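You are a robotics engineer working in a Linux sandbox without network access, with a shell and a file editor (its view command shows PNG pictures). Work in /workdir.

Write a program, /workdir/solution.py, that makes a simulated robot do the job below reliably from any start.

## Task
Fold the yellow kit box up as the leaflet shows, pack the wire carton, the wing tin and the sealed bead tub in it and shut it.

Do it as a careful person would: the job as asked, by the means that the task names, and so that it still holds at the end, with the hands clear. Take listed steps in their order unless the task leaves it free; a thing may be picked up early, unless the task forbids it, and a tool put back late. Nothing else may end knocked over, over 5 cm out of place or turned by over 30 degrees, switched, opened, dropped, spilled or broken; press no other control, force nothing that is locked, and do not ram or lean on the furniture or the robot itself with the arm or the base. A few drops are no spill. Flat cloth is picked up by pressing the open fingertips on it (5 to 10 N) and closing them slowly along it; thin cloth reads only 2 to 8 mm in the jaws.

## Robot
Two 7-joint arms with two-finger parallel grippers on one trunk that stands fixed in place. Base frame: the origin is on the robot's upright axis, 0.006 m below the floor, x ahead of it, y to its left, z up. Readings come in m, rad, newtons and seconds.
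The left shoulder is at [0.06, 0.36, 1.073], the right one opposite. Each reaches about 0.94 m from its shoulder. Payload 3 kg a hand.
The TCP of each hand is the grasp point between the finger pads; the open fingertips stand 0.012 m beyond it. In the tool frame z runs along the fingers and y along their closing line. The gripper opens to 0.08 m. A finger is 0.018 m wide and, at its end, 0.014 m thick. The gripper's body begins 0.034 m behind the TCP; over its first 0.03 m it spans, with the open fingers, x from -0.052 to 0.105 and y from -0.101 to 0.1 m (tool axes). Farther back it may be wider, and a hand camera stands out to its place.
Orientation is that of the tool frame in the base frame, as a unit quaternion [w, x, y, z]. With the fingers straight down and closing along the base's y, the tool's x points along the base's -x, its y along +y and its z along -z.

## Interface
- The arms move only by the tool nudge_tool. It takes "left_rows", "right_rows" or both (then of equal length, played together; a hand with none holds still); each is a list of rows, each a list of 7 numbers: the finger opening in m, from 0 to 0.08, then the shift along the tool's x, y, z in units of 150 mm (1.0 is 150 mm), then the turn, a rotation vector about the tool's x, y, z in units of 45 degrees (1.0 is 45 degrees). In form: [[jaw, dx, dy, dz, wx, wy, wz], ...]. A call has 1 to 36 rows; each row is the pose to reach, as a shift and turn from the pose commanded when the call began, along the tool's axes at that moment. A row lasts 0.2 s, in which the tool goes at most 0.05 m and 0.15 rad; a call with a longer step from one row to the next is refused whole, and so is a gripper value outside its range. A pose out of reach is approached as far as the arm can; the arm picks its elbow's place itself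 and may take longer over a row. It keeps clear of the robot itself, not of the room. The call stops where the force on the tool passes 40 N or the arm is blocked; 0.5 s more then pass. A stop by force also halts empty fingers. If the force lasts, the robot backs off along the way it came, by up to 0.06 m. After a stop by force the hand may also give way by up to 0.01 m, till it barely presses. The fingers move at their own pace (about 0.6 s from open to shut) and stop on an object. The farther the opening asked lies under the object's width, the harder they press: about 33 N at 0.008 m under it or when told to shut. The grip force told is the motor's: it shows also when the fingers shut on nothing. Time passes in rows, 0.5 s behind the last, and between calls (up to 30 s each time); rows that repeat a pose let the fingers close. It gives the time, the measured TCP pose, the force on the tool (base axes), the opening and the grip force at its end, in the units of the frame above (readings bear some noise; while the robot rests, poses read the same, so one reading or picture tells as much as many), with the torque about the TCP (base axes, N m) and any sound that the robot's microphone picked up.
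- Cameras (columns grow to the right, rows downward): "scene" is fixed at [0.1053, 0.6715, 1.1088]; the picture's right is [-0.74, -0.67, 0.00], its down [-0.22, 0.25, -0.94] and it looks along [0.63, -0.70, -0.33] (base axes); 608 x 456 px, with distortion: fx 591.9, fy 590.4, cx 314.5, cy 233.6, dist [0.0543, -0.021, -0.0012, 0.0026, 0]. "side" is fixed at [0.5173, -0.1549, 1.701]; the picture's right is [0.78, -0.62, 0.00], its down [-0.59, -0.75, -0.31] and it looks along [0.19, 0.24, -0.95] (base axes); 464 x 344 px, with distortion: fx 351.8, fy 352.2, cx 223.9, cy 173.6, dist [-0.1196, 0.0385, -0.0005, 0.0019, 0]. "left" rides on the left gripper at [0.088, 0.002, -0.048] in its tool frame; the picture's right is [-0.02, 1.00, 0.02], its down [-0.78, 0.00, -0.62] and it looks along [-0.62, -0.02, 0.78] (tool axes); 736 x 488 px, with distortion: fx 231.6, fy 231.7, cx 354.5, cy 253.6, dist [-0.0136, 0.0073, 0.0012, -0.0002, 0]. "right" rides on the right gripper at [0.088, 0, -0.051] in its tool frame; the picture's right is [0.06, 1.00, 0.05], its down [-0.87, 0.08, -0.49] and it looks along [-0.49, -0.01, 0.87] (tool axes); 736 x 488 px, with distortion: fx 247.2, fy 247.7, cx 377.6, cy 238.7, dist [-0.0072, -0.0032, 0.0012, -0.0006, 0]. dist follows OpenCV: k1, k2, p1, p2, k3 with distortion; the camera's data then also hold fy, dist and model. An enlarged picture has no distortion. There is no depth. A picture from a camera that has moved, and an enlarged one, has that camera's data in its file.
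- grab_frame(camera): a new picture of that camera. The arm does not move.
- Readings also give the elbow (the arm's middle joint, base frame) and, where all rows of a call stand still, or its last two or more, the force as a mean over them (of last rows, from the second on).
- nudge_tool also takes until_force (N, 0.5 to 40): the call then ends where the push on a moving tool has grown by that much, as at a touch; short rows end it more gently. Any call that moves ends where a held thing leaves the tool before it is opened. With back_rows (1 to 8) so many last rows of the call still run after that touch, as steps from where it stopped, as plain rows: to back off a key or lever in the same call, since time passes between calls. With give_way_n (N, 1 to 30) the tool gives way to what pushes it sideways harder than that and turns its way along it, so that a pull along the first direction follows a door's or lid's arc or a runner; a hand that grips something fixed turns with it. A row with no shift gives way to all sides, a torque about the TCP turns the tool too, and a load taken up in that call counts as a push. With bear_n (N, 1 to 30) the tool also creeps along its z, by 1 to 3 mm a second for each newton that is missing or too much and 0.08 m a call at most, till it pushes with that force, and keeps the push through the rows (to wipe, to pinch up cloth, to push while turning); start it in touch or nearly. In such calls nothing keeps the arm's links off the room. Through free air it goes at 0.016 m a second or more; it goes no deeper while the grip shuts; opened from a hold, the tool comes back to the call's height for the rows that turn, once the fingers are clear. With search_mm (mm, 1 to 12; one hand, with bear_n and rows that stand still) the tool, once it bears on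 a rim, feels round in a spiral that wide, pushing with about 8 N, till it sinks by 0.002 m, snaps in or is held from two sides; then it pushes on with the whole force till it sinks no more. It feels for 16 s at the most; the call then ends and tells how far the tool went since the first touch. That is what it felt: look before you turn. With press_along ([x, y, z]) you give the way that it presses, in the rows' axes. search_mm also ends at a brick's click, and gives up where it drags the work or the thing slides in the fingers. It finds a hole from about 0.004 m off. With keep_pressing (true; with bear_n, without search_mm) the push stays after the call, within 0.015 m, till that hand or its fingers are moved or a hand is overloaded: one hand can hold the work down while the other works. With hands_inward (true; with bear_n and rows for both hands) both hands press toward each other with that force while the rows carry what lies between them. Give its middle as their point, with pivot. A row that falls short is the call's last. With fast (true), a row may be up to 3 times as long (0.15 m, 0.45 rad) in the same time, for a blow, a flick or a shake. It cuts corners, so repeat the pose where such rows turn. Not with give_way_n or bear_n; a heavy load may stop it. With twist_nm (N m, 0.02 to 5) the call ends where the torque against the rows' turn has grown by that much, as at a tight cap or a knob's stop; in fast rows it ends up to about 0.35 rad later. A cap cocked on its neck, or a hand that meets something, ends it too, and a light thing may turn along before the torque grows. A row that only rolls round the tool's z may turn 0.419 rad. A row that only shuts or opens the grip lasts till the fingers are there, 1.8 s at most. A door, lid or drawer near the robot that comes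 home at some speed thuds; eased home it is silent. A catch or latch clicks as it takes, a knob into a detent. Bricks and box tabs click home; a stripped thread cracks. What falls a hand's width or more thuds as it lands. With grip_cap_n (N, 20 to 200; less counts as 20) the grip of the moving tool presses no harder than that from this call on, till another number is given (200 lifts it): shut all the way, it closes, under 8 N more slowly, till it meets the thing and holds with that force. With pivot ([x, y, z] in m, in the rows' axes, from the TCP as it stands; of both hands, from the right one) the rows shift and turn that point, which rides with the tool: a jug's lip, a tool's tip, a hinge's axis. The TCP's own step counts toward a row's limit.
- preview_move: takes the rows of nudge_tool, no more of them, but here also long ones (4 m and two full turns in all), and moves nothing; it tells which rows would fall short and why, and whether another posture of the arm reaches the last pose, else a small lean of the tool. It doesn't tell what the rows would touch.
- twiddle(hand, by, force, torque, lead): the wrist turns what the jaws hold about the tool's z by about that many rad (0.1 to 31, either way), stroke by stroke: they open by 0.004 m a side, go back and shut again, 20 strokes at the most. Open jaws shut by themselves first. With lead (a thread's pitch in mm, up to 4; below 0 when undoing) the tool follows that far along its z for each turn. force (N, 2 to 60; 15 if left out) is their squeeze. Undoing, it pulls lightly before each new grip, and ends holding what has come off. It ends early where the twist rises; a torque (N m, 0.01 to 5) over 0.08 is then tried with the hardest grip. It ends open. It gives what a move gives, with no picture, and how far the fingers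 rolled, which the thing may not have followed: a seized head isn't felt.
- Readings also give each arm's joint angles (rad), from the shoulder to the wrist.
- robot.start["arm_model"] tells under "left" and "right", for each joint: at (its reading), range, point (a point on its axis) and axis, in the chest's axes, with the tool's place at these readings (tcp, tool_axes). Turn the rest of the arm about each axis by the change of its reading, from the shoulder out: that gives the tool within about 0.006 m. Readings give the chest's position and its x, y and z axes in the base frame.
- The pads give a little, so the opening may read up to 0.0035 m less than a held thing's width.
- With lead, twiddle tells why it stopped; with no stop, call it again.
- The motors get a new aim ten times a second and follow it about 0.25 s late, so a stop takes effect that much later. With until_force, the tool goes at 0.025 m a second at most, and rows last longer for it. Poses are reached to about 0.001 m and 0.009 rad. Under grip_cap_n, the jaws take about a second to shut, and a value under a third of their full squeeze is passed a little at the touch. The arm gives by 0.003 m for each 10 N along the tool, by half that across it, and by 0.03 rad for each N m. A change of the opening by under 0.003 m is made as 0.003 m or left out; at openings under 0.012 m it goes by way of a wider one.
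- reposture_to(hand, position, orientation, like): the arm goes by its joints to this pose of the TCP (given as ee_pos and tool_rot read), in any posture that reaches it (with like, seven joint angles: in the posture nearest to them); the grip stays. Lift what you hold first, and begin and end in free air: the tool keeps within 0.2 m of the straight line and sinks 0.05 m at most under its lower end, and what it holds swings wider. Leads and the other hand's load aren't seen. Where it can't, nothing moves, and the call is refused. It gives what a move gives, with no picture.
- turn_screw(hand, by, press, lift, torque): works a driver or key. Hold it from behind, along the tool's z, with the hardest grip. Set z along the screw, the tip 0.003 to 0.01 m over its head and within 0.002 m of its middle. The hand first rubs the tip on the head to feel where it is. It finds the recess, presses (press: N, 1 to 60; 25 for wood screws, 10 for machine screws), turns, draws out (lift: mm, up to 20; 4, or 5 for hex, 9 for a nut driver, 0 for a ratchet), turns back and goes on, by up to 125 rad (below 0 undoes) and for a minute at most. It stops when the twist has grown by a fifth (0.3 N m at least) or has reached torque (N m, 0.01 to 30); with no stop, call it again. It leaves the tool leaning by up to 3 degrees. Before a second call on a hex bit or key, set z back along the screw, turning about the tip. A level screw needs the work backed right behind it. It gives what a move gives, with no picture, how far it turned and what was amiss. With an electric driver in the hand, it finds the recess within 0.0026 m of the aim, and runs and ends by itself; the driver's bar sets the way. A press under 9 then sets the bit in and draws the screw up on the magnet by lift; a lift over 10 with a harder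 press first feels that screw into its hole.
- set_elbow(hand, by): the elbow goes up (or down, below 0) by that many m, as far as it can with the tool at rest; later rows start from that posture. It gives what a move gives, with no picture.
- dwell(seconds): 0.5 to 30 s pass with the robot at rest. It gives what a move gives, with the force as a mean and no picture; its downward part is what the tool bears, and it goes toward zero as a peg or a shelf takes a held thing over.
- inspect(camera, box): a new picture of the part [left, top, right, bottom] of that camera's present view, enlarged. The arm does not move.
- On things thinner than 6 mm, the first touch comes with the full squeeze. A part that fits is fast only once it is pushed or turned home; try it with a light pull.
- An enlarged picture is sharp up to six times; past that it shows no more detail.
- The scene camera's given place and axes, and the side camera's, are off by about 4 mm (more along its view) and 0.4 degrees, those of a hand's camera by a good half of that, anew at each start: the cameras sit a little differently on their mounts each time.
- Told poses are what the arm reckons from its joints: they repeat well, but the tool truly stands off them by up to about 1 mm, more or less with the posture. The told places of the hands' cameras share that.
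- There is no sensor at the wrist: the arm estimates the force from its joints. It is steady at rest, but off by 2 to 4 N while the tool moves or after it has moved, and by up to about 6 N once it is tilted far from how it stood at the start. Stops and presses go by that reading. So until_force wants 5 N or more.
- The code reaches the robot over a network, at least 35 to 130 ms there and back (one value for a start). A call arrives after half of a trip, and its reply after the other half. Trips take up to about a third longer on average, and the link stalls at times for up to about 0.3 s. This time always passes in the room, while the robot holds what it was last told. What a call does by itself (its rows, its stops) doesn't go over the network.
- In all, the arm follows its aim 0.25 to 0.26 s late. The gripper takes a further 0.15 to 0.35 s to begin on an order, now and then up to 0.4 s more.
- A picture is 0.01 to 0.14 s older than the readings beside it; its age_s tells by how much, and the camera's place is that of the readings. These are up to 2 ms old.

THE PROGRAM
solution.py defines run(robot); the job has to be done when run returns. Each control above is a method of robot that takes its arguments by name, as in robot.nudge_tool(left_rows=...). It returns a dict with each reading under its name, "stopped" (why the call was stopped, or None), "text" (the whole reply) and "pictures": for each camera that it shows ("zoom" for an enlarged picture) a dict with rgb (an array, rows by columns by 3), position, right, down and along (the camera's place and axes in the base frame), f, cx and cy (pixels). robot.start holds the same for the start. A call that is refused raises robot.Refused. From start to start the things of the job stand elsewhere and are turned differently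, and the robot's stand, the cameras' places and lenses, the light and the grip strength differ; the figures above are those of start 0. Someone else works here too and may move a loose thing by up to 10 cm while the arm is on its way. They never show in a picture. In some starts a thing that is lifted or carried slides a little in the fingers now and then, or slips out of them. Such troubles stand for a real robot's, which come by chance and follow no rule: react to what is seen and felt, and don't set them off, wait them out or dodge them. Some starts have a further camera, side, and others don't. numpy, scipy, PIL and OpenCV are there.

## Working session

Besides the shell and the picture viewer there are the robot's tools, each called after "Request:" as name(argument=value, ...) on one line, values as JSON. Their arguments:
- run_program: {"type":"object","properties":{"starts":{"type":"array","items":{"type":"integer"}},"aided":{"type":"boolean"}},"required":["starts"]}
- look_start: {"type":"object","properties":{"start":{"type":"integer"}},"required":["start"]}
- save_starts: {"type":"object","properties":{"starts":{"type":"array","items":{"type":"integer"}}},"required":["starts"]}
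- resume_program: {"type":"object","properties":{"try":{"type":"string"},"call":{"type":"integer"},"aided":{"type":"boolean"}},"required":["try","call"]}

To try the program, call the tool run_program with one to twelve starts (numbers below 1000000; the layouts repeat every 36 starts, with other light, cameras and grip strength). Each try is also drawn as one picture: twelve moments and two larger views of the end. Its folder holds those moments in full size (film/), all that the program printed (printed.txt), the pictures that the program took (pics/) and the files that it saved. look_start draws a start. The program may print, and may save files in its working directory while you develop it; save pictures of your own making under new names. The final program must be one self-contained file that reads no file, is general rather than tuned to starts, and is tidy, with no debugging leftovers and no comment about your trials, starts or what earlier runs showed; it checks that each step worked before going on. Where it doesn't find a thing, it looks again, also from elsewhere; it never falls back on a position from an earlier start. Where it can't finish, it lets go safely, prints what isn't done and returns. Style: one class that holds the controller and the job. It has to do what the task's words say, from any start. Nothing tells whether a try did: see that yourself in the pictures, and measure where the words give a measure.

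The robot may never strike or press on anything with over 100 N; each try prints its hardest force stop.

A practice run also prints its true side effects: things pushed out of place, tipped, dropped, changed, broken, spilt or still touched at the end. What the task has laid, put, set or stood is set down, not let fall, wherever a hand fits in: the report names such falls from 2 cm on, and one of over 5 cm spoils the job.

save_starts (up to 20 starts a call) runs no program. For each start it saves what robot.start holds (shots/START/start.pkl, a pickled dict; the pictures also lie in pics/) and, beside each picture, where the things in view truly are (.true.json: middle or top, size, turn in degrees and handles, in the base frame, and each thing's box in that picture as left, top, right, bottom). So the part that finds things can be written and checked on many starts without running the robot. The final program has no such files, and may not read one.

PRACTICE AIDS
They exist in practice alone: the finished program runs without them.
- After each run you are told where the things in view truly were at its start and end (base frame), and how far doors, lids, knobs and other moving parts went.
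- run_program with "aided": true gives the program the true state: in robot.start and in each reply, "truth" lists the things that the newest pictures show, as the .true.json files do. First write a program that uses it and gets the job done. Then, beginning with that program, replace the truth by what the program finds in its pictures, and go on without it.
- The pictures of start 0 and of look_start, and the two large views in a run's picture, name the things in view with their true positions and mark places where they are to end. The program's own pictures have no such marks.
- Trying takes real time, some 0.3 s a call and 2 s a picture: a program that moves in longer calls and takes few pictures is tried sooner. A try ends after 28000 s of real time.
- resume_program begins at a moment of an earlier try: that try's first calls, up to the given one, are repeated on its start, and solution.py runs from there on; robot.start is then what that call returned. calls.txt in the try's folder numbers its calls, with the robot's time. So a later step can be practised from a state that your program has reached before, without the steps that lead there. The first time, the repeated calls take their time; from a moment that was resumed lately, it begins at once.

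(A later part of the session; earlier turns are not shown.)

```bash
cd /workdir && sed -n 1,480p dev/sol.py
```

```text
"""Folds the yellow kit box, packs three things in it and shuts it.

Lengths are in mm and angles in degrees. The box frame has its origin under the middle of the floor
panel, x toward the right side wall and y toward the lid. The bench frame has u behind the bench's
front edge and v along it, to the left. Flat panels are gripped where they overhang that edge.
"""
from collections import namedtuple
from contextlib import suppress
from itertools import product

import cv2
import numpy as np
from numpy.linalg import norm
from scipy.optimize import least_squares
from scipy.spatial.transform import Rotation

Pose = namedtuple('Pose', 'p R jaw')
View = namedtuple('View', 'eye axes corner red yellow light seen')

LEFT, RIGHT = HANDS = 'left', 'right'
OTHER = {LEFT: RIGHT, RIGHT: LEFT}
SIGN = {LEFT: -1, RIGHT: 1}
CARTON, TIN, TUB = THINGS = 'wire carton', 'wing tin', 'bead tub'
PATCHES = {CARTON: ((46, 46), 1, 18.5), TIN: ((53, 37), 12, 17.5), TUB: ((32, 32), 21, 21)}  # size, from and to height
CARD, WALL, THING_HEIGHT, CLUTTER_HEIGHT = 3, 48, 22, 60
BALANCE_Y, GYRATION = 51, 190
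REACH = 700
BENCH_TINT = -.15, .2
UP = np.array([0., 0., 1.])
TCP, TIP = (0, 0, 0), (0, 0, 12)
HAND_HULL = np.array([(x, k * y, z) for k in np.linspace(-1, 1, 15) for x, y, z in (
    (0, 101, -34), (20, 101, -34), (-20, 101, -34), (31, 101, -60), (-31, 101, -60),
    (-52, 18, -34), (-52, 18, -64), (75, 22, -40), (105, 22, -40), (105, 22, -64))])


def symmetric(*points):
    return [(r, k * t) for r, t in points for k in (1, -1)]


def blank_panels():
    """Each panel's parent, direction from it, distance of its crease, and outline (outward, along the crease)."""
    panels = {
        'floor': (None, 0, 0, symmetric((-76.5, 71.7), (76.5, 71.7))),
        'front': ('floor', -90, 71.7, symmetric((0, 78), (46.3, 78))),
        'top': ('front', 0, 46.3, symmetric((0, 76), (5.5, 76))),
        'inner': ('top', 0, 5.5, symmetric((0, 74), (44.3, 71), (46, 59))),
        'back': ('floor', 90, 71.7, symmetric((0, 76.5), (45, 76.5))),
        'lid': ('back', 0, 45, symmetric((0, 72.7), (133, 72.7))),
        'flap': ('lid', 0, 133, symmetric((0, 67), (36.6, 55.5)))}
    wing = (0, 6.3), (8, 7.8), (16, 13.3), (29, 31.3), (37.3, 46.3), (37.3, 111.8), (0, 125.8)
    for side, g in SIGN.items():
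        panels[side] = ('floor', 90 - 90 * g, 76.5, symmetric((0, 68.7), (45, 68.7)))
        panels[f'{side} wing'] = ('lid', -90 * g, 72, [(r, g * t) for r, t in wing])
        for end, f, length in (('back', 1, 51.8), ('front', -1, 59.5)):
            ear = (0, 3.5), (length, 3.5), (length, 33.3), (length - 20, 43.3), (0, 43.3)
            panels[f'{side} {end} ear'] = (side, 90 * g * f, 68.5, [(r, -g * f * t) for r, t in ear])
    return panels


PANELS = blank_panels()
SLABS = {name: np.array([[(r, t, n) for r, t in panel[3]] for n in (-CARD / 2, CARD / 2)])
         for name, panel in PANELS.items()}


def vec(*values):
    return np.array(values, float)


def sin(a):
    return np.sin(np.radians(a))


def cos(a):
    return np.cos(np.radians(a))


def bearing(v):
    return np.degrees(np.arctan2(v[1], v[0]))


def wrap(a, middle=0, period=360):
    return (a - middle + period / 2) % period - period / 2 + middle


def rx(a):
    return vec((1, 0, 0), (0, cos(a), -sin(a)), (0, sin(a), cos(a)))


def ry(a):
    return vec((cos(a), 0, sin(a)), (0, 1, 0), (-sin(a), 0, cos(a)))


def rz(a):
    return vec((cos(a), -sin(a), 0), (sin(a), cos(a), 0), (0, 0, 1))


def aim(camera, lean=0, toward=0):
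    """Fingers down with the camera at a bearing, then the wrist leant toward another bearing."""
    return rz(toward) @ ry(lean) @ rz(camera - toward) @ np.diag([1., -1., -1.])


def sweep(start, end, step=7):
    return np.linspace(start, end, int(abs(end - start) / step) + 2)


def frame(panel, box):
    """Origin and axes of a panel in the base frame: x outward, y along its crease, z out of its inner face."""
    parent, direction, distance, _ = PANELS[panel]
    if parent is None:
        return vec(box['x'], box['y'], box['z'] + CARD / 2), rz(box['yaw'])
    p, R = frame(parent, box)
    R = R @ rz(direction)
    return p + distance * R[:, 0], R @ ry(-box[panel])


def slabs(box):
    """The corners of every panel's outer and inner face, in the base frame."""
    for panel, slab in SLABS.items():
        p, R = frame(panel, box)
        yield p + slab @ R.T


def blur(image, sigma=1):
    return cv2.GaussianBlur(np.float32(image), (0, 0), sigma)


def plan_view(picture, middle, half):
    """The picture laid on the level plane through middle at 1 mm a pixel: columns along x, rows along y."""
    corner = middle - vec(half, half, 0)
    x, y = np.meshgrid(*[np.arange(2 * half, dtype='f')] * 2)
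    ray = np.dstack([x, y, 0 * x]) + (corner - picture['eye']).astype('f')
    x, y, depth = (ray @ np.float32(picture[axis]) for axis in ('right', 'down', 'along'))
    x, y = x / np.maximum(depth, 1), y / np.maximum(depth, 1)
    rows, columns = picture['rgb'].shape[:2]
    f, cx, cy = picture['f'], picture['cx'], picture['cy']
    k1, k2, p1, p2, k3 = picture.get('dist', [0] * 5)
    r = np.minimum(x * x + y * y, (rows ** 2 + columns ** 2) / (2 * f) ** 2)
    gain = 1 + r * (k1 + r * (k2 + r * k3))
    column = cx + f * (x * gain + 2 * p1 * x * y + p2 * (r + 2 * x * x))
    row = cy + picture.get('fy', f) * (y * gain + p1 * (r + 2 * y * y) + 2 * p2 * x * y)
    seen = (depth > 20) & (column > 0) & (column < columns - 1) & (row > 0) & (row < rows - 1)
    rgb = blur(picture['rgb'], .6)
    red, green, blue = np.log(cv2.remap(rgb, np.float32(column), np.float32(row), cv2.INTER_LINEAR).T + 6)
    red, yellow = (red - green).T - picture['tint'][0], (green - blue).T - picture['tint'][1]
    return View(picture['eye'], picture.get('axes'), corner, red, yellow, green.T, seen)


def project(view, points):
    ray = points - view.eye
    return (view.eye + ray * (view.corner[2] - view.eye[2]) / ray[:, 2:] - view.corner)[:, :2]


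def silhouette(view, box):
    """Where the view shows the box's printed faces. The card's cut edges are dark and do not count."""
    mask = np.zeros(view.seen.shape, np.uint8)
    for outer, inner in slabs(box):
        face = inner if (view.eye - outer[0]) @ (inner[0] - outer[0]) > 0 else outer
        cv2.fillConvexPoly(mask, cv2.convexHull(np.int32(np.round(16 * project(view, face)))), 1, shift=4)
    return mask


def bare_bench(view):
    return view.seen & (abs(blur(view.red, 1.5)) < .13) & (abs(blur(view.yellow, 1.5)) < .2)


def occupied(view):
    return cv2.morphologyEx(np.uint8(view.seen & ~bare_bench(view)), cv2.MORPH_OPEN, np.ones((7, 7)))


def card_evidence(view):
    """1 where the view shows yellow card, -1 where it shows something else, 0 where it shows nothing."""
    card = np.percentile(view.yellow[view.seen], 96)
    return np.float32(np.clip((view.yellow - np.clip(.4 * card, .2, .5)) / .15, -1, 1) * view.seen)


def thing_mask(view, thing):
    """The small patches of the carton's red, the tin's teal or the yellow of the tub's label, lettering included."""
    red, yellow = blur(view.red), blur(view.yellow)
    coloured = np.uint8(view.seen & {CARTON: (red > .3) & (yellow < .35 * red - .08),
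                                     TIN: (red < -.16) & (yellow < .1),
                                     TUB: (yellow > .15) & (yellow > .8 * red)}[thing])
    mask = 0 * coloured
    for outline in cv2.findContours(coloured, cv2.RETR_LIST, cv2.CHAIN_APPROX_NONE)[0]:
        if -6000 < cv2.contourArea(outline, oriented=True) < 0:
            cv2.fillPoly(mask, [outline], 1)
    return mask


class Setback(Exception):
    """A step did not go as planned."""


class BoxPacker:
    def __init__(self, robot):
        self.robot = robot
        self.reading = robot.start
        self.pose = {hand: Pose(*self.measured(hand), 80) for hand in HANDS}
        self.mount = {hand: np.zeros(3) for hand in HANDS}
        self.tint = {hand: vec(*BENCH_TINT) for hand in HANDS}
        self.box = dict.fromkeys([*PANELS, 'x', 'y', 'z', 'yaw'], 0.)
        self.last_seen = dict(self.box)
        self.edge = self.edge_yaw = 0.
        self.things, self.packed = {}, []
        self.clutter = -np.inf
        self.clicks = 0

    # Frames

    def at(self, x, y, z=0):
        return vec(self.box['x'], self.box['y'], self.box['z']) + rz(self.box['yaw']) @ vec(x, y, z)

    def bench(self, u, v, z=0):
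        return rz(self.edge_yaw) @ vec(self.edge + u, v, self.box['z'] + z)

    def on_bench(self, p):
        return (p - self.bench(0, 0)) @ rz(self.edge_yaw)[:, :2]

    def in_box(self, p):
        return abs((p - self.at(0, 0)) @ rz(self.box['yaw'])).max() < 70

    def box_pose(self, point, R, jaw=0, tool=TIP):
        """The pose that puts a point of the tool at a point of the box frame."""
        R = rz(self.box['yaw']) @ R
        return Pose(self.at(*point) - R @ tool, R, jaw)

    def panel_pose(self, panel, angle, point, camera, slant=0, jaw=0, **bends):
        """The pose that has a panel, folded to an angle, between the fingers."""
        p, R = frame(panel, {**self.box, **bends, panel: angle})
        return Pose(p + R @ point, R @ ry(90) @ aim(camera, slant, camera), jaw)

    # Arms

    def call(self, control, **arguments):
        try:
            reply = getattr(self.robot, control)(**arguments)
        except self.robot.Refused as refusal:
            raise Setback(f'{control} was refused: {refusal}')
        if 'left_ee_pos' in reply:
            self.reading = reply
        self.clicks += reply['text'].count('click')
        return reply

    def measured(self, hand):
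        w, x, y, z = self.reading[f'{hand}_tool_rot']
        return 1000 * vec(*self.reading[f'{hand}_ee_pos']), Rotation.from_quat([x, y, z, w]).as_matrix()

    def opening(self, hand):
        return 1000 * self.reading[f'{hand}_opening']

    def arm(self, hand):
        model = self.robot.start['arm_model'][hand]
        return model, 1000 * (vec(*model['point'], model['tcp']) + self.robot.start['chest position'])

    def overreach(self, hand, pose):
        wrist = (pose.p - 207 * pose.R[:, 2] - self.arm(hand)[1][0]) @ pose.R
        return np.hypot(norm(wrist[:2]) - 88, wrist[2]) - REACH

    def eased(self, hand, pose):
        """The pose leant about its fingertips toward the shoulder as far as the reach demands."""
        tip = pose.p + pose.R @ TIP
        toward = rz(bearing(self.arm(hand)[1][0] - tip))
        for lean in range(40):
            R = toward @ ry(lean) @ toward.T @ pose.R
            leant = Pose(tip - R @ TIP, R, pose.jaw)
            if self.overreach(hand, leant) < 0:
                break
        return leant

    def posture(self, hand, pose, elbow=0):
        """Joint angles for a pose, with the elbow swung outward by so many rad."""
        model, points = self.arm(hand)

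        def miss(q):
            p, R = points[-1], vec(*model['tool_axes']).T
            turns = Rotation.from_rotvec(vec(*model['axis']) * (q - model['at'])[:, None]).as_matrix()
            for turn, centre in zip(turns[::-1], points[-2::-1]):
                p, R = centre + turn @ (p - centre), turn @ R
            return np.r_[(p - pose.p) / 300, Rotation.from_matrix(pose.R @ R.T).as_rotvec(), .02 * (q[2] - elbow)]

        g, heading = SIGN[hand], bearing(pose.p - 207 * pose.R[:, 2] - points[0])
        roll, pitch, twist = Rotation.from_matrix(ry(-149) @ rz(-heading) @ pose.R).as_euler('ZYZ', degrees=True)
        guess = np.radians([g * heading, 17, 0, 132, g * roll, pitch, wrap(g * twist, -45)])
        low, high = vec(*model['range']).T
        return least_squares(miss, np.clip(guess, low + .1, high - .1), bounds=(low + .05, high - .05)).x

    def go(self, hand, *path, **options):
        return self.go_together({hand: path}, **options)

    def go_together(self, paths, step=30, **options):
        """Runs hands through equally many poses, step mm a row at most. Tells whether a touch or a loss ended it."""
        rows = {hand: [self.pose[hand]] for hand in paths}
        for goals in zip(*paths.values()):
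            legs = [(row, row[-1], goal, Rotation.from_matrix(row[-1].R.T @ goal.R).as_rotvec())
                    for row, goal in zip(rows.values(), goals)]
            count = 1 + int(max(max(norm(b.p - a.p) / step, norm(turn) / .14) for _, a, b, turn in legs))
            for row, a, b, turn in legs:
                row += [Pose(a.p + k * (b.p - a.p), a.R @ Rotation.from_rotvec(k * turn).as_matrix(), b.jaw)
                        for k in np.arange(1, count + 1) / count]
        if any(self.in_bench(pose) > self.in_bench(row[0]) + 1 for row in rows.values() for pose in row):
            raise Setback('the hand would hit the bench')
        for first in range(1, max(map(len, rows.values())), 36):
            for hand, row in rows.items():
                p, R, _ = self.pose[hand]
                options[f'{hand}_rows'] = [np.r_[
                    goal.jaw / 1000, (goal.p - p) @ R / 150,
                    Rotation.from_matrix(R.T @ goal.R).as_rotvec(degrees=True) / 45].tolist()
                    for goal in row[first:first + 36]]
                self.pose[hand] = row[first:first + 36][-1]
            reply = self.call('nudge_tool', **options)
            stop = reply['stopped'] or ('out of reach' if 'out of reach' in reply['text'] else '')
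            if stop:
                for hand in rows:
                    self.pose[hand] = Pose(*self.measured(hand), self.pose[hand].jaw)
                if 'held thing' in stop or 'until_force' in options and reply['stopped'] and 'limit' not in stop:
                    return True
                raise Setback(stop)
        return False

    def in_bench(self, pose):
        """How deep the hand's body would lie in the bench top."""
        hull = pose.p + HAND_HULL @ pose.R.T
        return max(0, np.minimum(self.box['z'] + 2 - hull[:, 2], self.on_bench(hull)[:, 0] + 4).max())

    def move(self, hand, pose, elbow=0):
        """Rises over the box's highest panel, swings over to a pose and comes straight down on it."""
        height = max(slab[..., 2].max() for slab in slabs(self.box)) + 62
        raised = lambda low: Pose(vec(*low.p[:2], max(low.p[2], height)), low.R, pose.jaw)
        if self.pose[hand].p[2] < height or self.pose[hand].jaw != pose.jaw:
            self.go(hand, raised(self.pose[hand]), step=45)
        above = raised(pose)
        x, y, z, w = Rotation.from_matrix(pose.R).as_quat().tolist()
        reply = self.call('reposture_to', hand=hand, position=(above.p / 1000).tolist(), orientation=[w, x, y, z],
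                          like=self.posture(hand, above, elbow).tolist())
        if reply['stopped']:
            self.pose[hand] = Pose(*self.measured(hand), pose.jaw)
            raise Setback(reply['stopped'])
        self.pose[hand] = above
        if above.p[2] > pose.p[2]:
            self.go(hand, pose, step=35)

    def shifted(self, hand, up=0, back=0):
        p, R, jaw = self.pose[hand]
        return Pose(p + up * UP - back * R[:, 2], R, jaw)

    def park(self, hand):
        spot = vec(500, self.box['y'] / 2 - 330 * SIGN[hand], self.box['z'] + 250)
        if norm(spot - self.pose[hand].p) > 70:
            self.move(hand, Pose(spot, aim(180 + 60 * SIGN[hand]), self.pose[hand].jaw))

    def wait(self, seconds):
        self.call('dwell', seconds=seconds)

    def jaws(self, hand, jaw, **options):
        self.go(hand, self.pose[hand]._replace(jaw=jaw), **options)

    def check_grip(self, hand, least=1.5, most=6):
        if not least < self.opening(hand) < most:
            raise Setback(f'the {hand} hand has no proper grip: its jaws are {self.opening(hand):.1f} mm apart')

    def grip(self, hand, *approach, **way):
        self.move(hand, approach[0], **way)
        self.go(hand, *approach[1:], step=15)
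        self.jaws(hand, 0)
        self.check_grip(hand)

    def release(self, hand, jaw=30, back=45):
        self.jaws(hand, jaw)
        self.go(hand, self.shifted(hand, back=back))

    def let_go(self):
        """Opens and draws back both hands, the higher one first, and parks them."""
        hands = sorted(HANDS, key=lambda hand: -self.pose[hand].p[2])
        for hand in hands:
            with suppress(Setback):
                self.release(hand, min(80, self.opening(hand) + 36), 55)
        for hand in hands:
            with suppress(Setback):
                self.park(hand)

    # Seeing

    def picture(self, hand):
        picture, R = self.call('grab_frame', camera=hand)['pictures'][hand], self.pose[hand].R
        eye = 1000 * vec(*picture['position']) + R @ self.mount[hand]
        return {**picture, 'eye': eye, 'axes': R, 'tint': self.tint[hand].tolist()}

    def picture_over(self, hand, point, camera):
        self.park(OTHER[hand])
        self.move(hand, self.eased(hand, Pose(point, aim(camera), self.pose[hand].jaw)))
        self.jaws(hand, 80)
        return self.picture(hand)

    def search(self, views, box, turns):
        """The best rough place and turn of the box in these views, and its score."""
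        shrink = lambda image: cv2.resize(np.float32(image), None, fx=.25, fy=.25, interpolation=cv2.INTER_AREA)
        evidence = [np.pad(shrink(card_evidence(view)), 70) for view in views]
        found = []
        for turn in turns:
            trial = {**box, 'yaw': box['yaw'] + turn}
            shapes = [shrink(silhouette(view, trial)) for view in views]
            match = sum(cv2.matchTemplate(seen, 2 * shape - cv2.dilate(shape, np.ones((7, 7))), cv2.TM_CCORR)
                        for seen, shape in zip(evidence, shapes))
            _, score, _, (column, row) = cv2.minMaxLoc(match)
            found.append((score, {**trial, 'x': box['x'] + 4 * (column - 70), 'y': box['y'] + 4 * (row - 70)}))
        return max(found, key=lambda entry: entry[0])

    def fit(self, views, box, free=()):
        """Refines the box's place, turn and the free values until it covers the yellow best. Gives its score too."""
        evidence = [blur(card_evidence(view)) for view in views]
        expected = {panel: box[panel] for panel in free if panel in PANELS}

        def score(trial):
            cover = sum(seen[silhouette(view, trial).view(bool)].sum() for view, seen in zip(views, evidence))
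            return cover - 4 * sum(abs(trial[panel] - angle) for panel, angle in expected.items())

        for panel in expected:
            box = max(({**box, panel: angle} for angle in (box[panel], *range(0, 91, 15))), key=score)
        steps = {'x': 1, 'y': 1, 'yaw': .4, **{name: 3 if name in PANELS else 2 for name in free}}
        best = score(box)
        for scale in (4, 2, 1, .5):
            before = None
            while box is not before:
                before = box
                for (name, step), sign in product(steps.items(), (1, -1)):
                    trial = {**box, name: box[name] + sign * step * scale}
                    value = score(trial)
                    if value > best and max(trial['front'], trial['back']) < 91:
                        best, box = value, trial
        return best, box

    def look(self, *free):
        """Finds the box, and the angles of the named panels, from two opposite views; the lid also from the side."""
        for higher in (0, 30, 60):
            middle = self.at(0, 40)
            point = middle + (higher + (280 if self.box['back'] > 20 else 210)) * UP
            camera = np.clip(wrap(self.box['yaw'], 25, 180), -15, 65)
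            views = [plan_view(self.picture_over(LEFT, point, camera + turn), middle, 400) for turn in (0, 180)]
            guesses = (self.search(views, box, range(-60 - 2 * higher, 61 + 2 * higher, 4))[1]
                       for box in (self.box, self.last_seen))
            _, self.box = max((self.fit(views, guess, free) for guess in guesses), key=lambda entry: entry[0])
            cover = np.concatenate([card_evidence(view)[(silhouette(view, self.box) & view.seen) > 0] for view in views])
            if cover.size and cover.mean() > .5 and norm(self.at(0, 40) - middle) < 90:
                break
        else:
            raise Setback('the box is not to be seen')
        if self.box['lid'] > 60:
            views.append(plan_view(self.picture_over(LEFT, self.at(130, -20, 115), self.box['yaw']), middle + WALL * UP, 400))
            _, self.box = self.fit(views, self.box, free)
        self.last_seen = dict(self.box)
        return views

    def calibrate(self, hand, views):
        """Learns from views of the known blank how a hand's camera sits on its mount and what colour it gives the bench."""
        shifts, colours = [], []
        for view, free in product(views, ('', 'z')):
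            _, box = self.fit([view], self.box, free)
            shifts.append((self.at(0, 0) - [box[axis] for axis in 'xyz']) @ view.axes)
            around = view.seen & (abs(cv2.distanceTransform(1 - silhouette(view, box), cv2.DIST_L2, 3) - 25) < 15)
            around &= view.red < np.percentile(view.red[around], 60)
            colours.append(np.c_[view.red[around], view.yellow[around]])
        self.mount[hand] += np.mean(shifts, 0)
        self.tint[hand] += np.median(np.concatenate(colours), 0)

    def find_edge(self, views):
        """Fits the bench's front edge in views from behind it, where its face is hidden."""
        points = []
        for view in views:
            bare = cv2.morphologyEx(np.uint8(bare_bench(view)), cv2.MORPH_OPEN, np.ones((5, 5)))
            rows, columns = np.nonzero((bare[:, 9:] > bare[:, 8:-1]) & view.seen[:, :-9])
            points += list(np.c_[columns + 9, rows] + view.corner[:2])
        points = vec(*(point for point in points if point[0] < self.box['x'] - 40)).reshape(-1, 2)
        lines = product(np.arange(-20, 20, .5), np.arange(self.box['x'] - 350, self.box['x'], 2))
        near = max((abs(points @ (cos(a), sin(a)) - distance) < 3 for a, distance in lines), key=np.sum)
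        if near.sum() < 80:
            raise Setback("the bench's edge is not to be seen")
        slope, x = np.polyfit(points[near, 1], points[near, 0], 1)
        self.edge_yaw = bearing((1, -slope))
        self.edge = x * cos(self.edge_yaw)

    def spot_things(self, picture, middle, half):
```

```bash
cd /workdir && sed -n 480,1100p dev/sol.py
```

```text
    def spot_things(self, picture, middle, half):
        """The middle, turn and size of each of the three things that the picture shows on the bench or the card."""
        level = lambda z: plan_view(picture, vec(*middle[:2], self.box['z'] + z), half)
        foot, found = level(0), {}
        ground = bare_bench(foot) | silhouette(foot, self.box)
        for thing, (size, low, high) in PATCHES.items():
            mask = thing_mask(level(low), thing) & thing_mask(level(high), thing)
            mask = cv2.morphologyEx(mask, cv2.MORPH_OPEN, np.ones((5, 5)))
            least = 7.5
            for contour in cv2.findContours(mask, cv2.RETR_EXTERNAL, cv2.CHAIN_APPROX_NONE)[0]:
                centre, sides, turn = cv2.minAreaRect(contour)
                misfit = abs(vec(max(sides), min(sides)) - size).max()
                around = cv2.circle(0 * mask, np.int32(centre).tolist(), 42, 1, 10).view(bool)
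                if misfit < least and ground[around].mean() > .5 and cv2.contourArea(contour) > .68 * np.prod(sides):
                    least, found[thing] = misfit, (foot.corner + (*centre, 0), turn, vec(*sides) + 10 * (thing == TUB))
        return found

    def find_things(self, wanted, middle):
        """Looks round from above until all the wanted things are seen."""
        missing = set(wanted)
        for du, dv in ((0, 0), (60, -120), (-40, 120), (0, 300), (0, 500)):
            point = middle + rz(self.edge_yaw) @ (du, dv, 250)
            hand, camera = (RIGHT, 270) if point[1] < 120 else (LEFT, 90)
            found = self.spot_things(self.picture_over(hand, point, camera), point if dv > 0 else middle, 220)
            self.things.update({thing: found[thing] for thing in missing & set(found)})
            missing -= set(found)
            if not missing:
                return
        raise Setback(f'not found: {", ".join(sorted(missing))}')

    def find_clutter(self):
        """Finds how near the other things on the bench come to the box from the right."""
        v = self.on_bench(self.at(0, 0))[1]
        middle = self.bench(130, v - 230)
        view = plan_view(self.picture_over(RIGHT, middle + 230 * UP, 270), middle, 200)
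        rows, columns = np.nonzero(occupied(view))
        points = self.on_bench(view.corner + np.c_[columns, rows, 0 * rows])
        self.clutter = max(points[(abs(points[:, 0] - 135) < 120) & (points[:, 1] < v - 125), 1], default=-np.inf)

    def survey(self):
        pictures = [{**picture, 'eye': 1000 * vec(*picture['position']), 'tint': BENCH_TINT}
                    for picture in self.robot.start['pictures'].values()]
        lowest = min(pose.p[2] for pose in self.pose.values())
        guesses = []
        for z in lowest - np.arange(150, 400, 20):
            views = [plan_view(picture, vec(650, 50, z), 520) for picture in pictures]
            guesses.append(self.search(views, {**self.box, 'x': 650, 'y': 50, 'z': z}, range(0, 360, 8)))
        self.box = max(guesses, key=lambda entry: entry[0])[1]
        self.last_seen = dict(self.box)
        self.look('z')
        touch = lambda z: self.eased(LEFT, Pose(self.at(0, 0, z + 12), aim(130), 0))
        self.move(LEFT, touch(35))
        if not self.go(LEFT, touch(-20), step=3, until_force=6):
            raise Setback('the bench was not felt')
        p, R = self.measured(LEFT)
        self.box['z'] = (p + R @ TIP)[2] - CARD
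        self.calibrate(LEFT, self.look())
        middle = self.at(0, BALANCE_Y)
        from_behind = self.picture_over(LEFT, middle + (0, 0, 210), 20)
        self.calibrate(RIGHT, [plan_view(self.picture_over(RIGHT, middle + (-20, -130, 220), 280), middle, 400)])
        self.find_edge([plan_view(picture, middle, 450) for picture in (from_behind, self.picture(RIGHT))])
        self.find_things(THINGS, self.bench(160, self.on_bench(middle)[1] - 280))

    # Moving the box

    def lane(self, room=0):
        """The place along the bench for the box: near the robot's middle but clear of the things and the clutter."""
        clear = [self.on_bench(place)[1] + norm(size) / 2 + 124
                 for place, _, size in self.things.values() if not self.in_box(place)]
        return max(*clear, self.clutter + room, self.on_bench(vec(550, 20, 0))[1])

    def strokes(self):
        """The drags that stay over the bench: start, stroke, and the blank's balance point and turn after it."""
        balance, yaw = self.at(0, BALANCE_Y), wrap(self.box['yaw'], 0, 180)
        for y, length, heading in product((-45, 38, 183), range(10, 81, 5), range(0, 360, 10)):
            start, stroke = self.at(0, y) + rz(yaw) @ (30, 0, 0), rz(heading) @ (length, 0, 0)
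            spin = np.cross(start - balance, stroke) / (GYRATION ** 2 + norm(start - balance) ** 2)
            after = balance + stroke - np.cross(spin, start - balance)
            if all(self.on_bench(vec(start, start + stroke, after))[:, 0] > (15, 25, 28)):
                yield start, stroke, after, yaw + np.degrees(spin[2])

    def drag_to_edge(self):
        """Drags the flat blank under the fingertips until its near side overhangs the bench."""
        places = [self.on_bench(place) for place, _, _ in self.things.values()]
        goal = self.bench(39, max(v + np.sqrt(max(0, 280 ** 2 - (u - 39) ** 2)) for u, v in places))
        least = min(bearing(goal - vec(170, 360, 0)) + 35, 32)
        miss = lambda balance, yaw: np.hypot(norm(goal - balance), 5.5 * (np.clip(yaw, least - 4, 37) - yaw))
        for _ in range(12):
            if miss(self.at(0, BALANCE_Y), wrap(self.box['yaw'], 0, 180)) < 11:
                return
            start, stroke, *_ = min(self.strokes(), key=lambda option: miss(*option[2:]))
            press = lambda part, z: self.eased(LEFT, Pose(start + part * stroke + (12 + z) * UP, aim(130), 0))
            self.move(LEFT, press(0, 14))
            self.go(LEFT, *map(press, [0] * 5 + [1.1] * 3, (8, 5, 2.5, .5, .5, .5, .5, 20)), step=15)
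            self.look()
        raise Setback('the blank does not follow the fingers')

    def hold(self, hand, side, y, camera):
        """Grips a raised side wall. Gives the function that tells the hand's pose for an angle of that wall."""
        g, angle = SIGN[side], max(80, self.box[side])
        pose = lambda a, r=30, jaw=0: self.panel_pose(side, a, (r, g * y, 0), g * camera, jaw=jaw)
        self.grip(hand, pose(angle, 70, 40), pose(angle, jaw=40))
        return pose

    def bring(self, u, yaw, room=0):
        """Slides the box by a raised side wall to its lane, with the floor's middle at u, turned by yaw to the edge."""
        goal, yaw = self.bench(u, self.lane(room)), yaw + self.edge_yaw
        for _ in range(4):
            start, turn = self.box['yaw'], wrap(yaw - self.box['yaw'])
            if norm(goal - self.at(0, 0)) < 12 and abs(turn) < 6:
                return
            side = max(HANDS, key=lambda wall: (self.box[wall] > 45, SIGN[wall] * sin(start + turn / 2 - 15)))
            camera = 90 if abs(wrap(start + turn / 2 - 25)) + abs(turn) / 2 < 135 else -90
            self.go(LEFT, self.hold(LEFT, side, -15 if self.clicks else 35, camera)(88))
            p, R, _ = self.pose[LEFT]
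            p, R = (p - self.at(0, 0)) @ rz(start), rz(-start) @ R
            first, last = self.at(0, BALANCE_Y), goal + rz(yaw) @ (0, BALANCE_Y, 0)
            pivot = first if self.box[OTHER[side]] < 45 else last
            stops = [(first + k * (pivot - first), start + k * turn, 2) for k in np.linspace(0, 1, int(abs(turn) / 5) + 2)]
            path = []
            for balance, heading, lift in stops + [(last, yaw, 2), (last, yaw, 0)]:
                x, y, _ = balance - rz(heading) @ (0, BALANCE_Y, 0)
                self.box.update(x=x, y=y, yaw=heading)
                path.append(self.box_pose(p + lift * UP, R, tool=TCP))
            self.go(LEFT, *path, step=15)
            self.box['yaw'] = bearing((self.pose[LEFT].R @ R.T)[:, 0])
            self.release(LEFT)
            self.look(*() if self.clicks else [side])
        raise Setback('the box does not come into place')

    # Folding

    def crease(self, hand, pose, start, top, end, seconds):
        """Folds a gripped panel, holds it while the crease sets and eases it back to where it will rest."""
        self.go(hand, *map(pose, sweep(start, top)))
        self.check_grip(hand)
        self.wait(seconds)
        self.go(hand, *map(pose, sweep(top, end)))

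    def raise_side(self, side):
        g, angle = SIGN[side], self.box[side]
        if self.box[OTHER[side]] < 45:
            if angle < 25:
                self.drag_to_edge()
            hand, angle, t, camera, slant, elbow = LEFT, max(angle, 15), 42 * g, -90, 0, .4
        else:
            self.bring(-15, -90)
            hand, angle, t, camera, slant, elbow = side, max(angle, 10), -50 * g, -90 * g, 8, -.4
        pose = lambda a, out=0, n=0, jaw=0: self.panel_pose(
            side, a, (35 + out, t - g * out * sin(slant), n), camera, slant, jaw)
        self.park(OTHER[hand])
        self.grip(hand, pose(angle, 34, -6, 38), pose(angle, jaw=38), elbow=elbow)
        self.crease(hand, pose, angle, 120, 75, 15)
        self.release(hand)
        self.box[side] = 70

    def fold_ears(self, side):
        g, holder = SIGN[side], OTHER[side]
        self.bring(np.clip(490 - self.bench(0, self.lane()) @ (1, -.15, 0), -15, 25), -90)
        self.park(side)
        held = self.hold(holder, holder, -10, -90)
        if side == RIGHT and self.box[side] < 76:
            self.go(holder, held(88))
            self.steepen(side)
        self.go(holder, held(70))
        for f, heights, last in ((1, [16] * 5, (19, -22)), (-1, [12, 14, 19, 22, 24], (28 + 2 * g, 2 * g - 18))):
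            push = lambda inward, out, z=16: self.eased(side, self.box_pose(
                (g * (77.5 - inward), f * (68.5 + out), z), ry(10 * g) @ rx(-7 - 11 * f) @ aim(90 - 90 * g)))
            self.move(side, push(-32, 50, heights[0]))
            self.go(side, *map(push, (12, 26, 34, 38), (48, 32, 15, 0), heights[1:]), step=12)
            self.go(side, push(32, -13, heights[-1]), push(*last, heights[-1]), step=8)
            self.wait(10)
            self.go(side, *map(push, (38, 38, 38, -22), (0, 32, 32, 32), (heights[-1] + 3 - 3 * f, 42, 62, 65)))
            self.check_grip(holder)
        self.park(side)
        self.release(holder)
        self.box.update({f'{side} back ear': 94, f'{side} front ear': 88})

    def steepen(self, side):
        """Pushes a side wall far over, so that it rests nearly upright."""
        g = SIGN[side]
        push = lambda a, r=37: self.box_pose(
            vec(g, 1, 1) * (vec(76.5, 45, 1.5) + ry(-a) @ (r, 0, -1.5)), ry(14 * g) @ aim(90 - 90 * g), tool=(-9, 0, 12))
        self.move(side, push(50, 46))
        self.go(side, *map(push, (70, 85, 100, 112, 124, 131, 137), (39, 36, 34, 34, 35, 36, 37)), step=9)
        self.wait(15)
        self.go(side, *map(push, (120, 100, 80, 60)))
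        self.box[side] = 80

    def raise_front(self):
        self.bring(-15, -90)
        self.go(LEFT, self.hold(LEFT, LEFT, 45, 90)(87))
        pose = lambda a, r=76, t=60, jaw=0: self.panel_pose('front', a, (r, t, 0), -90, -80, jaw)
        angle = max(0, self.box['front'])
        self.grip(RIGHT, pose(angle, 88, 105, 30), pose(angle, jaw=30))
        self.crease(RIGHT, pose, angle, 99, 58, 8)
        self.release(RIGHT)
        self.park(RIGHT)
        self.release(LEFT)
        self.box['front'] = 51

    def roll_front(self):
        """Rolls the inner wall over the front ears and pinches it upright, low down, where its tabs do not jam."""
        self.bring(50, -40)
        self.go(LEFT, self.hold(LEFT, LEFT, 45, 90)(87))
        finger = lambda y, z, lean=25, jaw=36, forward=0: self.box_pose(
            (42 + lean / 3, y - 14 - jaw / 2, z), rx(forward) @ ry(lean) @ aim(180), jaw)
        if self.box['top']:
            self.move(RIGHT, finger(-24, 52, 25, 76, 30))
            self.go(RIGHT, finger(-7, 50, 25, 76, 30), step=6)
            self.jaws(RIGHT, 36)
        else:
            arc = [finger(-69 + 33 * sin(a), 56 + 33 * cos(a)) for a in range(0, 91, 10)]
            self.move(RIGHT, finger(-140, 76))
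            self.go(RIGHT, finger(-110, 82), finger(-85, 87), *arc, finger(-27, 54), step=10)
        self.box.update(top=56, inner=41)
        self.go(RIGHT, finger(-27, 42), step=5)
        self.release(LEFT)
        self.park(LEFT)
        self.go(RIGHT, finger(-27, 35, 0), finger(-26, 20, 0), step=5)
        self.go(RIGHT, finger(-33, 18, 0, 28), finger(-33, 7, 0, 28), step=4)
        self.go(RIGHT, finger(-42, 7, 0, 18), step=5)
        self.go(RIGHT, *[finger(-55, 7, 0, 0)] * 12, step=5)
        self.check_grip(RIGHT, 7, 13)
        self.release(RIGHT, 40, 60)
        self.box.update(front=89, top=82, inner=98, left=90, right=90)

    def lock_front(self):
        self.bring(50, -40)
        press = lambda z: self.box_pose((0, -68, z), aim(180))
        self.park(LEFT)
        self.move(RIGHT, press(62))
        self.go(RIGHT, press(41), press(41), step=2)
        self.go(RIGHT, press(70))

    def raise_back(self):
        """Lifts the back wall by the lid's flap, then folds the flap. The flap keeps its spring: it holds the lid shut."""
        self.bring(48, 27)
        self.park(LEFT)
        wall = lambda z: self.box_pose((-77, -36, z), aim(90, 27, -90), 30)
        self.grip(RIGHT, wall(65), wall(26))
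        pose = lambda back, a=0, r=28, n=0, jaw=0: self.panel_pose('flap', a, (r, -3, n), 90, 0, jaw, back=back, lid=0)
        back = self.box['back']
        self.grip(LEFT, pose(back, 4, 65, -4, 30), pose(back, 4, 28, -2, 30))
        self.crease(LEFT, pose, back + 2, 90, 25, 12)
        self.go(LEFT, *(pose(25, a) for a in sweep(0, 96)), *(pose(25 + 27 * k, 96 - 46 * k) for k in sweep(0, 1, .15)))
        self.check_grip(LEFT)
        self.release(LEFT, 50)
        self.release(RIGHT)
        self.box.update(back=43, flap=48)

    def fold_wings(self):
        """Folds each wing nearly flat on the lid, so that it rests just past square and finds its way into the box."""
        self.find_clutter()
        self.bring_for_lid(150)

        def pose(hand, a, r=28, jaw=0, n=0):
            return self.panel_pose(f'{OTHER[hand]} wing', a, (r, -78 * SIGN[hand], n), -90 * SIGN[hand], 0, jaw,
                                   back=54, lid=0)

        def both(r, jaw, n=0, step=12):
            while self.go_together({hand: [pose(hand, 0, r, jaw, n)] for hand in HANDS}, step):
                pass

        for hand in HANDS:
            self.move(hand, pose(hand, 0, 75, 76, -12), .5 * (hand == RIGHT))
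        both(28, 76, -12)
        both(28, 0)
        for hand in HANDS:
            self.check_grip(hand)
        for hand in HANDS:
            self.crease(hand, lambda a: pose(hand, a), 0, 102, 58, 4)
            self.jaws(hand, 40)
            self.go(hand, *(pose(hand, a, 65, 40) for a in sweep(58, 0, 15)), pose(hand, 0, 40, 40, -1))
            self.go(hand, pose(hand, 0, 2, 40, -1), step=6)
            self.go(hand, pose(hand, 0, 2, 30, 4))
            self.go(hand, pose(hand, 0, 0, 30, 8), pose(hand, 0, -4, 30, 11), pose(hand, 0, -16, 30, 11), step=6)
            for r, jaw, n in ((-16, 22, 8), (-20, 15, 5), (-29, 15, 6)):
                while self.go(hand, pose(hand, 0, r, jaw, n), step=4):
                    pass
        self.wait(15)
        both(-17, 15, 6, 4)
        both(-17, 28, 11)
        both(-17, 70, 12)
        both(50, 70, 12)
        self.box.update({'left wing': 97, 'right wing': 97})

    def bring_for_lid(self, room=0):
        self.bring(max(70, 615 - self.bench(0, self.lane(room))[0]), 66 - self.edge_yaw, room)

    # Packing

    def slot(self, width, length):
        """Where the next thing goes in the box and the camera's bearing there. Its width lies between the fingers."""
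        if len(self.packed) < 2:
            return 45 - width / 2, 30 if self.packed else -27, 270
        return length / 2 - 61, -4, 180

    def height_map(self, view, thing):
        """How high all that stands round a thing may be, for each pixel of the view."""
        heights = CLUTTER_HEIGHT * occupied(view)
        heights[cv2.dilate(silhouette(view, self.box), np.ones((17, 17))) > 0] = 0
        for other in sorted(self.things, key=thing.__eq__):
            middle, angle, sides = self.things[other]
            corners = vec(*product((-.5, .5), (-.5, .5), (0, 1))) * (*sides + 12, THING_HEIGHT)
            outline = cv2.convexHull(np.int32(project(view, middle + corners @ rz(angle).T)))
            cv2.fillConvexPoly(heights, outline, 0 if other == thing else THING_HEIGHT)
        for slab in slabs(self.box):
            corners = np.int32(slab.reshape(-1, 3) - view.corner)
            panel = cv2.fillConvexPoly(0 * heights, cv2.convexHull(corners[:, :2].copy()), int(corners[:, 2].max()))
            heights = np.maximum(heights, cv2.dilate(panel, np.ones((5, 5))))
        return heights

    def choose_grip(self, thing, picture):
        """The least leant grip that is in reach, here and in the box, and keeps the hand off all that stands near."""
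        place, turn, size = self.things[thing]
        view = plan_view(picture, place, 150)
        heights = self.height_map(view, thing)
        options = []
        for hand, k, lean, toward in product(HANDS, range(12), range(0, 30, 4), range(0, 360, 30)):
            camera = turn + 30 * k
            if (k % 3 and thing != TUB or abs(lean * sin(toward)) > 8.5 or toward and not lean
                    or abs(wrap(camera - 180 - 60 * SIGN[hand])) > 140):
                continue
            length, width = np.roll(size, k // 3)
            R = aim(camera, lean, camera + toward)
            pose = Pose(place + (10 + lean / 8) * UP - R @ (0, 0, 7), R, min(80, width + 16))
            x, y, heading = self.slot(width, length)
            far = max(self.overreach(hand, pose), self.overreach(hand, self.box_pose((x, y, 8), aim(heading))))
            fingers = [(side, end * (pose.jaw / 2 + thick), z) for side in (-9, 9) for end in (-1, 1)
                       for thick, z in ((0, 7), (7, 7), (14, 7), (20, -8), (26, -23))]
            hull = pose.p + np.r_[HAND_HULL, fingers] @ R.T - view.corner
            depth = heights[np.int32(hull[:, 1]), np.int32(hull[:, 0])] + 1 - hull[:, 2]
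            cost = lean + 2 * abs(lean * sin(toward)) + 10 * max(0, far) + 10 * np.maximum(depth, 0).sum()
            cost += abs(wrap(camera - heading - self.box['yaw'])) / 60 + 3 * (hand == LEFT)
            options.append((cost, hand, pose, (x, y, heading)))
        return min(options, key=lambda option: option[0])[1:]

    def hover(self, thing):
        """Brings a hand just over a thing and sees that it is still there. Gives the hand, the grip and the slot."""
        before = np.inf
        for _ in range(5):
            self.find_things([thing], self.things[thing][0])
            place = self.things[thing][0]
            hand, pose, slot = self.choose_grip(thing, self.picture_over(RIGHT, place + 200 * UP, 270))
            self.park(OTHER[hand])
            self.move(hand, pose._replace(p=pose.p + 58 * UP))
            if norm(self.spot_things(self.picture(hand), place, 100).get(thing, [before])[0] - place) < 9:
                return hand, pose, slot
            before = place
        raise Setback(f'the {thing} does not stay in place')

    def carry(self, hand, thing, *path):
        """Moves a held thing and feels that it is still there. If it is gone, it is to be looked for under the hand."""
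        for pose in path:
            while self.go(hand, pose, step=20):
                self.things[thing] = (vec(*self.pose[hand].p[:2], self.box['z']), *self.things[thing][1:])
                self.go(hand, *[self.pose[hand]] * 6)
                self.check_grip(hand, 28, 62)

    def pack(self, thing):
        self.bring_for_lid()
        hand, pose, (x, y, heading) = self.hover(thing)
        if self.go(hand, pose, until_force=10):
            raise Setback(f'the fingers met something at the {thing}')
        self.jaws(hand, 0, grip_cap_n=20)
        self.check_grip(hand, 28, 62)
        width, droop = self.opening(hand), 28 * norm(pose.R[:2, 2])
        over = lambda z: self.box_pose((x, y, z), aim(heading))
        lifted, above = self.shifted(hand, 58 + droop), over(64 + droop)
        first, last = (wrap(bearing(p.R[:, 0]), 180 + 60 * SIGN[hand]) for p in (pose, above))
        path = [Pose(lifted.p, aim(a), 0) for a in sweep(first, last, 60)]
        path += [Pose(p, above.R, 0) for p in np.linspace(lifted.p, above.p, 4)[1:-1]]
        try:
            self.carry(hand, thing, lifted, *(self.eased(hand, p) for p in path), above, over(28 + droop))
        except Setback:
            if self.opening(hand) > 28:
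                self.go(hand, self.shifted(hand, lifted.p[2] - self.pose[hand].p[2]), lifted, pose, step=15)
            raise
        self.go(hand, over(7), step=3, until_force=9)
        self.things[thing] = (self.at(x, y), *self.things[thing][1:])
        self.check_grip(hand, 28, 62)
        self.jaws(hand, width + 7, grip_cap_n=200)
        self.go(hand, self.shifted(hand, 60), step=12)
        self.packed.append(thing)

    # Shutting

    def lid_point(self, panel, r, n, **bends):
        """Box y and z of a point of the lid or the flap, with the back wall upright unless told otherwise."""
        p, R = frame(panel, {**self.box, 'x': 0, 'y': 0, 'z': 0, 'yaw': 0, 'back': 90, **bends})
        return (p + R @ (r, 0, n))[1:]

    def shut(self):
        if self.box['back'] + self.box['lid'] < 160:
            self.swing_lid()
            self.tuck_flap()
        self.press_lid()

    def swing_lid(self):
        """The left hand swings the lid over until its wings are in. The right one holds the box down as long as it can."""
        self.bring_for_lid(238)
        self.park(LEFT)
        thumb = lambda z: self.box_pose((-68, -35, z), ry(-70) @ aim(0), tool=(-9, 0, 12))
        self.move(RIGHT, thumb(58))
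        self.go(RIGHT, thumb(35), step=2.5)

        def rod(back, lid, x=45, r=95):
            gap = 1.5 + 9 * abs(cos(back + lid)) + 18 * abs(sin(back + lid))
            return self.box_pose((x, *self.lid_point('lid', r, -gap, back=back, lid=lid)), ry(80) @ aim(180))

        self.move(LEFT, rod(35, 0, 110))
        self.go(LEFT, *(rod(a, 0) for a in sweep(35, 90, 5)), *(rod(90, a) for a in sweep(0, 50, 4)), step=15)
        self.go(RIGHT, self.shifted(RIGHT, 12), self.shifted(RIGHT, 12, 50))
        self.go(LEFT, rod(90, 55, r=92), rod(90, 60, r=90), rod(90, 64, r=88), step=4)
        self.box.update(back=50, lid=37)

    def tuck_flap(self):
        """One finger bends the flap in while the other bears on the lid. The left hand backs the box meanwhile."""
        def straddle(lid, flap, dy=0, dz=0):
            lean = np.degrees(np.arcsin((21 * sin(flap) - 1.5 * cos(flap) + 1.5) / 38)) + lid - 90
            y, z = self.lid_point('flap', 21, -1.5, lid=lid, flap=flap)
            return self.box_pose((-25, y + dy, z + dz), rx(lean) @ ry(-22) @ aim(180), 38, (8, -19, 12))

        self.move(RIGHT, straddle(66, 50, 0, 25))
        self.go(RIGHT, straddle(66, 50), step=5)
        self.go(LEFT, self.shifted(LEFT, 12), self.shifted(LEFT, 12, 70))
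        backing = lambda y, x=-15: self.box_pose((x, y, 36), rx(-18) @ ry(30) @ aim(90), tool=(-9, 0, 12))
        self.park(LEFT)
        self.move(LEFT, backing(125, 60))
        self.go(LEFT, backing(95))
        self.go(LEFT, backing(73), step=5)
        self.go(RIGHT, *(straddle(66, a) for a in range(50, 106, 5)), *(straddle(a, 105) for a in range(66, 78)),
                straddle(77, 105), straddle(77, 105, -7, 1), step=4)
        self.go(LEFT, backing(95), backing(125, 60))
        self.park(LEFT)
        self.box.update(back=86, lid=81, flap=90)

    def press_lid(self):
        press = lambda z: self.box_pose((-25, -35, z), rx(-10) @ ry(-22) @ aim(180), 38, (8, 19, 12))
        if norm(self.pose[RIGHT].p - press(75).p) > 60:
            self.park(LEFT)
            self.move(RIGHT, press(95))
        self.go(RIGHT, press(72), step=4)
        self.go(RIGHT, press(WALL - 1), step=2)
        self.wait(15)
        self.go(RIGHT, press(80), step=8)
        self.box.update(back=87, lid=94, flap=86)

    # The job

    def steps(self):
        """Each step's name, action, the panels to measure after it, and the test that it is done."""
        box = lambda *panels: min(self.box[panel] for panel in panels)
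        for side in sorted(HANDS, key=lambda wall: self.at(SIGN[wall], 0)[0]):
            yield f'raise the {side} side', lambda: self.raise_side(side), HANDS, lambda: box(side) > 55
        for side in HANDS:
            ears = f'{side} front ear', f'{side} back ear'
            yield f'fold the {side} ears in', lambda: self.fold_ears(side), HANDS + ears, lambda: box(*ears) > 60
        yield 'raise the front wall', self.raise_front, HANDS + ('front',), lambda: box('front') > 35
        yield 'roll the inner wall over', self.roll_front, ('front',), lambda: box('front', 'top') > 76
        yield 'click the tabs home', self.lock_front, (), lambda: self.clicks > 1
        yield 'raise the back wall', self.raise_back, ('back', 'flap'), lambda: box('back', 'flap') > 25
        for thing in sorted(THINGS, key=lambda name: self.things[name][0][0]):
            yield f'pack the {thing}', lambda: self.pack(thing), ('back',), lambda: thing in self.packed
        wings = 'left wing', 'right wing'
        yield 'fold the wings in', self.fold_wings, ('back', 'flap') + wings, lambda: box(*wings) > 80
        yield 'shut the lid', self.shut, ('back', 'lid'), lambda: box('back') + box('lid') > 175

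    def work(self):
        name = 'find the box and the things'
        try:
            self.survey()
            for name, act, panels, done in self.steps():
                self.attempt(name, act, panels, done)
        except Setback as setback:
            self.let_go()
            print(f'Not done: {name}, and all after it ({setback}).')

    def attempt(self, name, act, panels, done):
        reason = 'it did not hold'
        for _ in range(3):
            if done():
                return
            try:
                act()
            except Setback as setback:
                reason = setback
                self.let_go()
            self.look(*panels)
        if not done():
            raise Setback(reason)


def run(robot):
    BoxPacker(robot).work()
```

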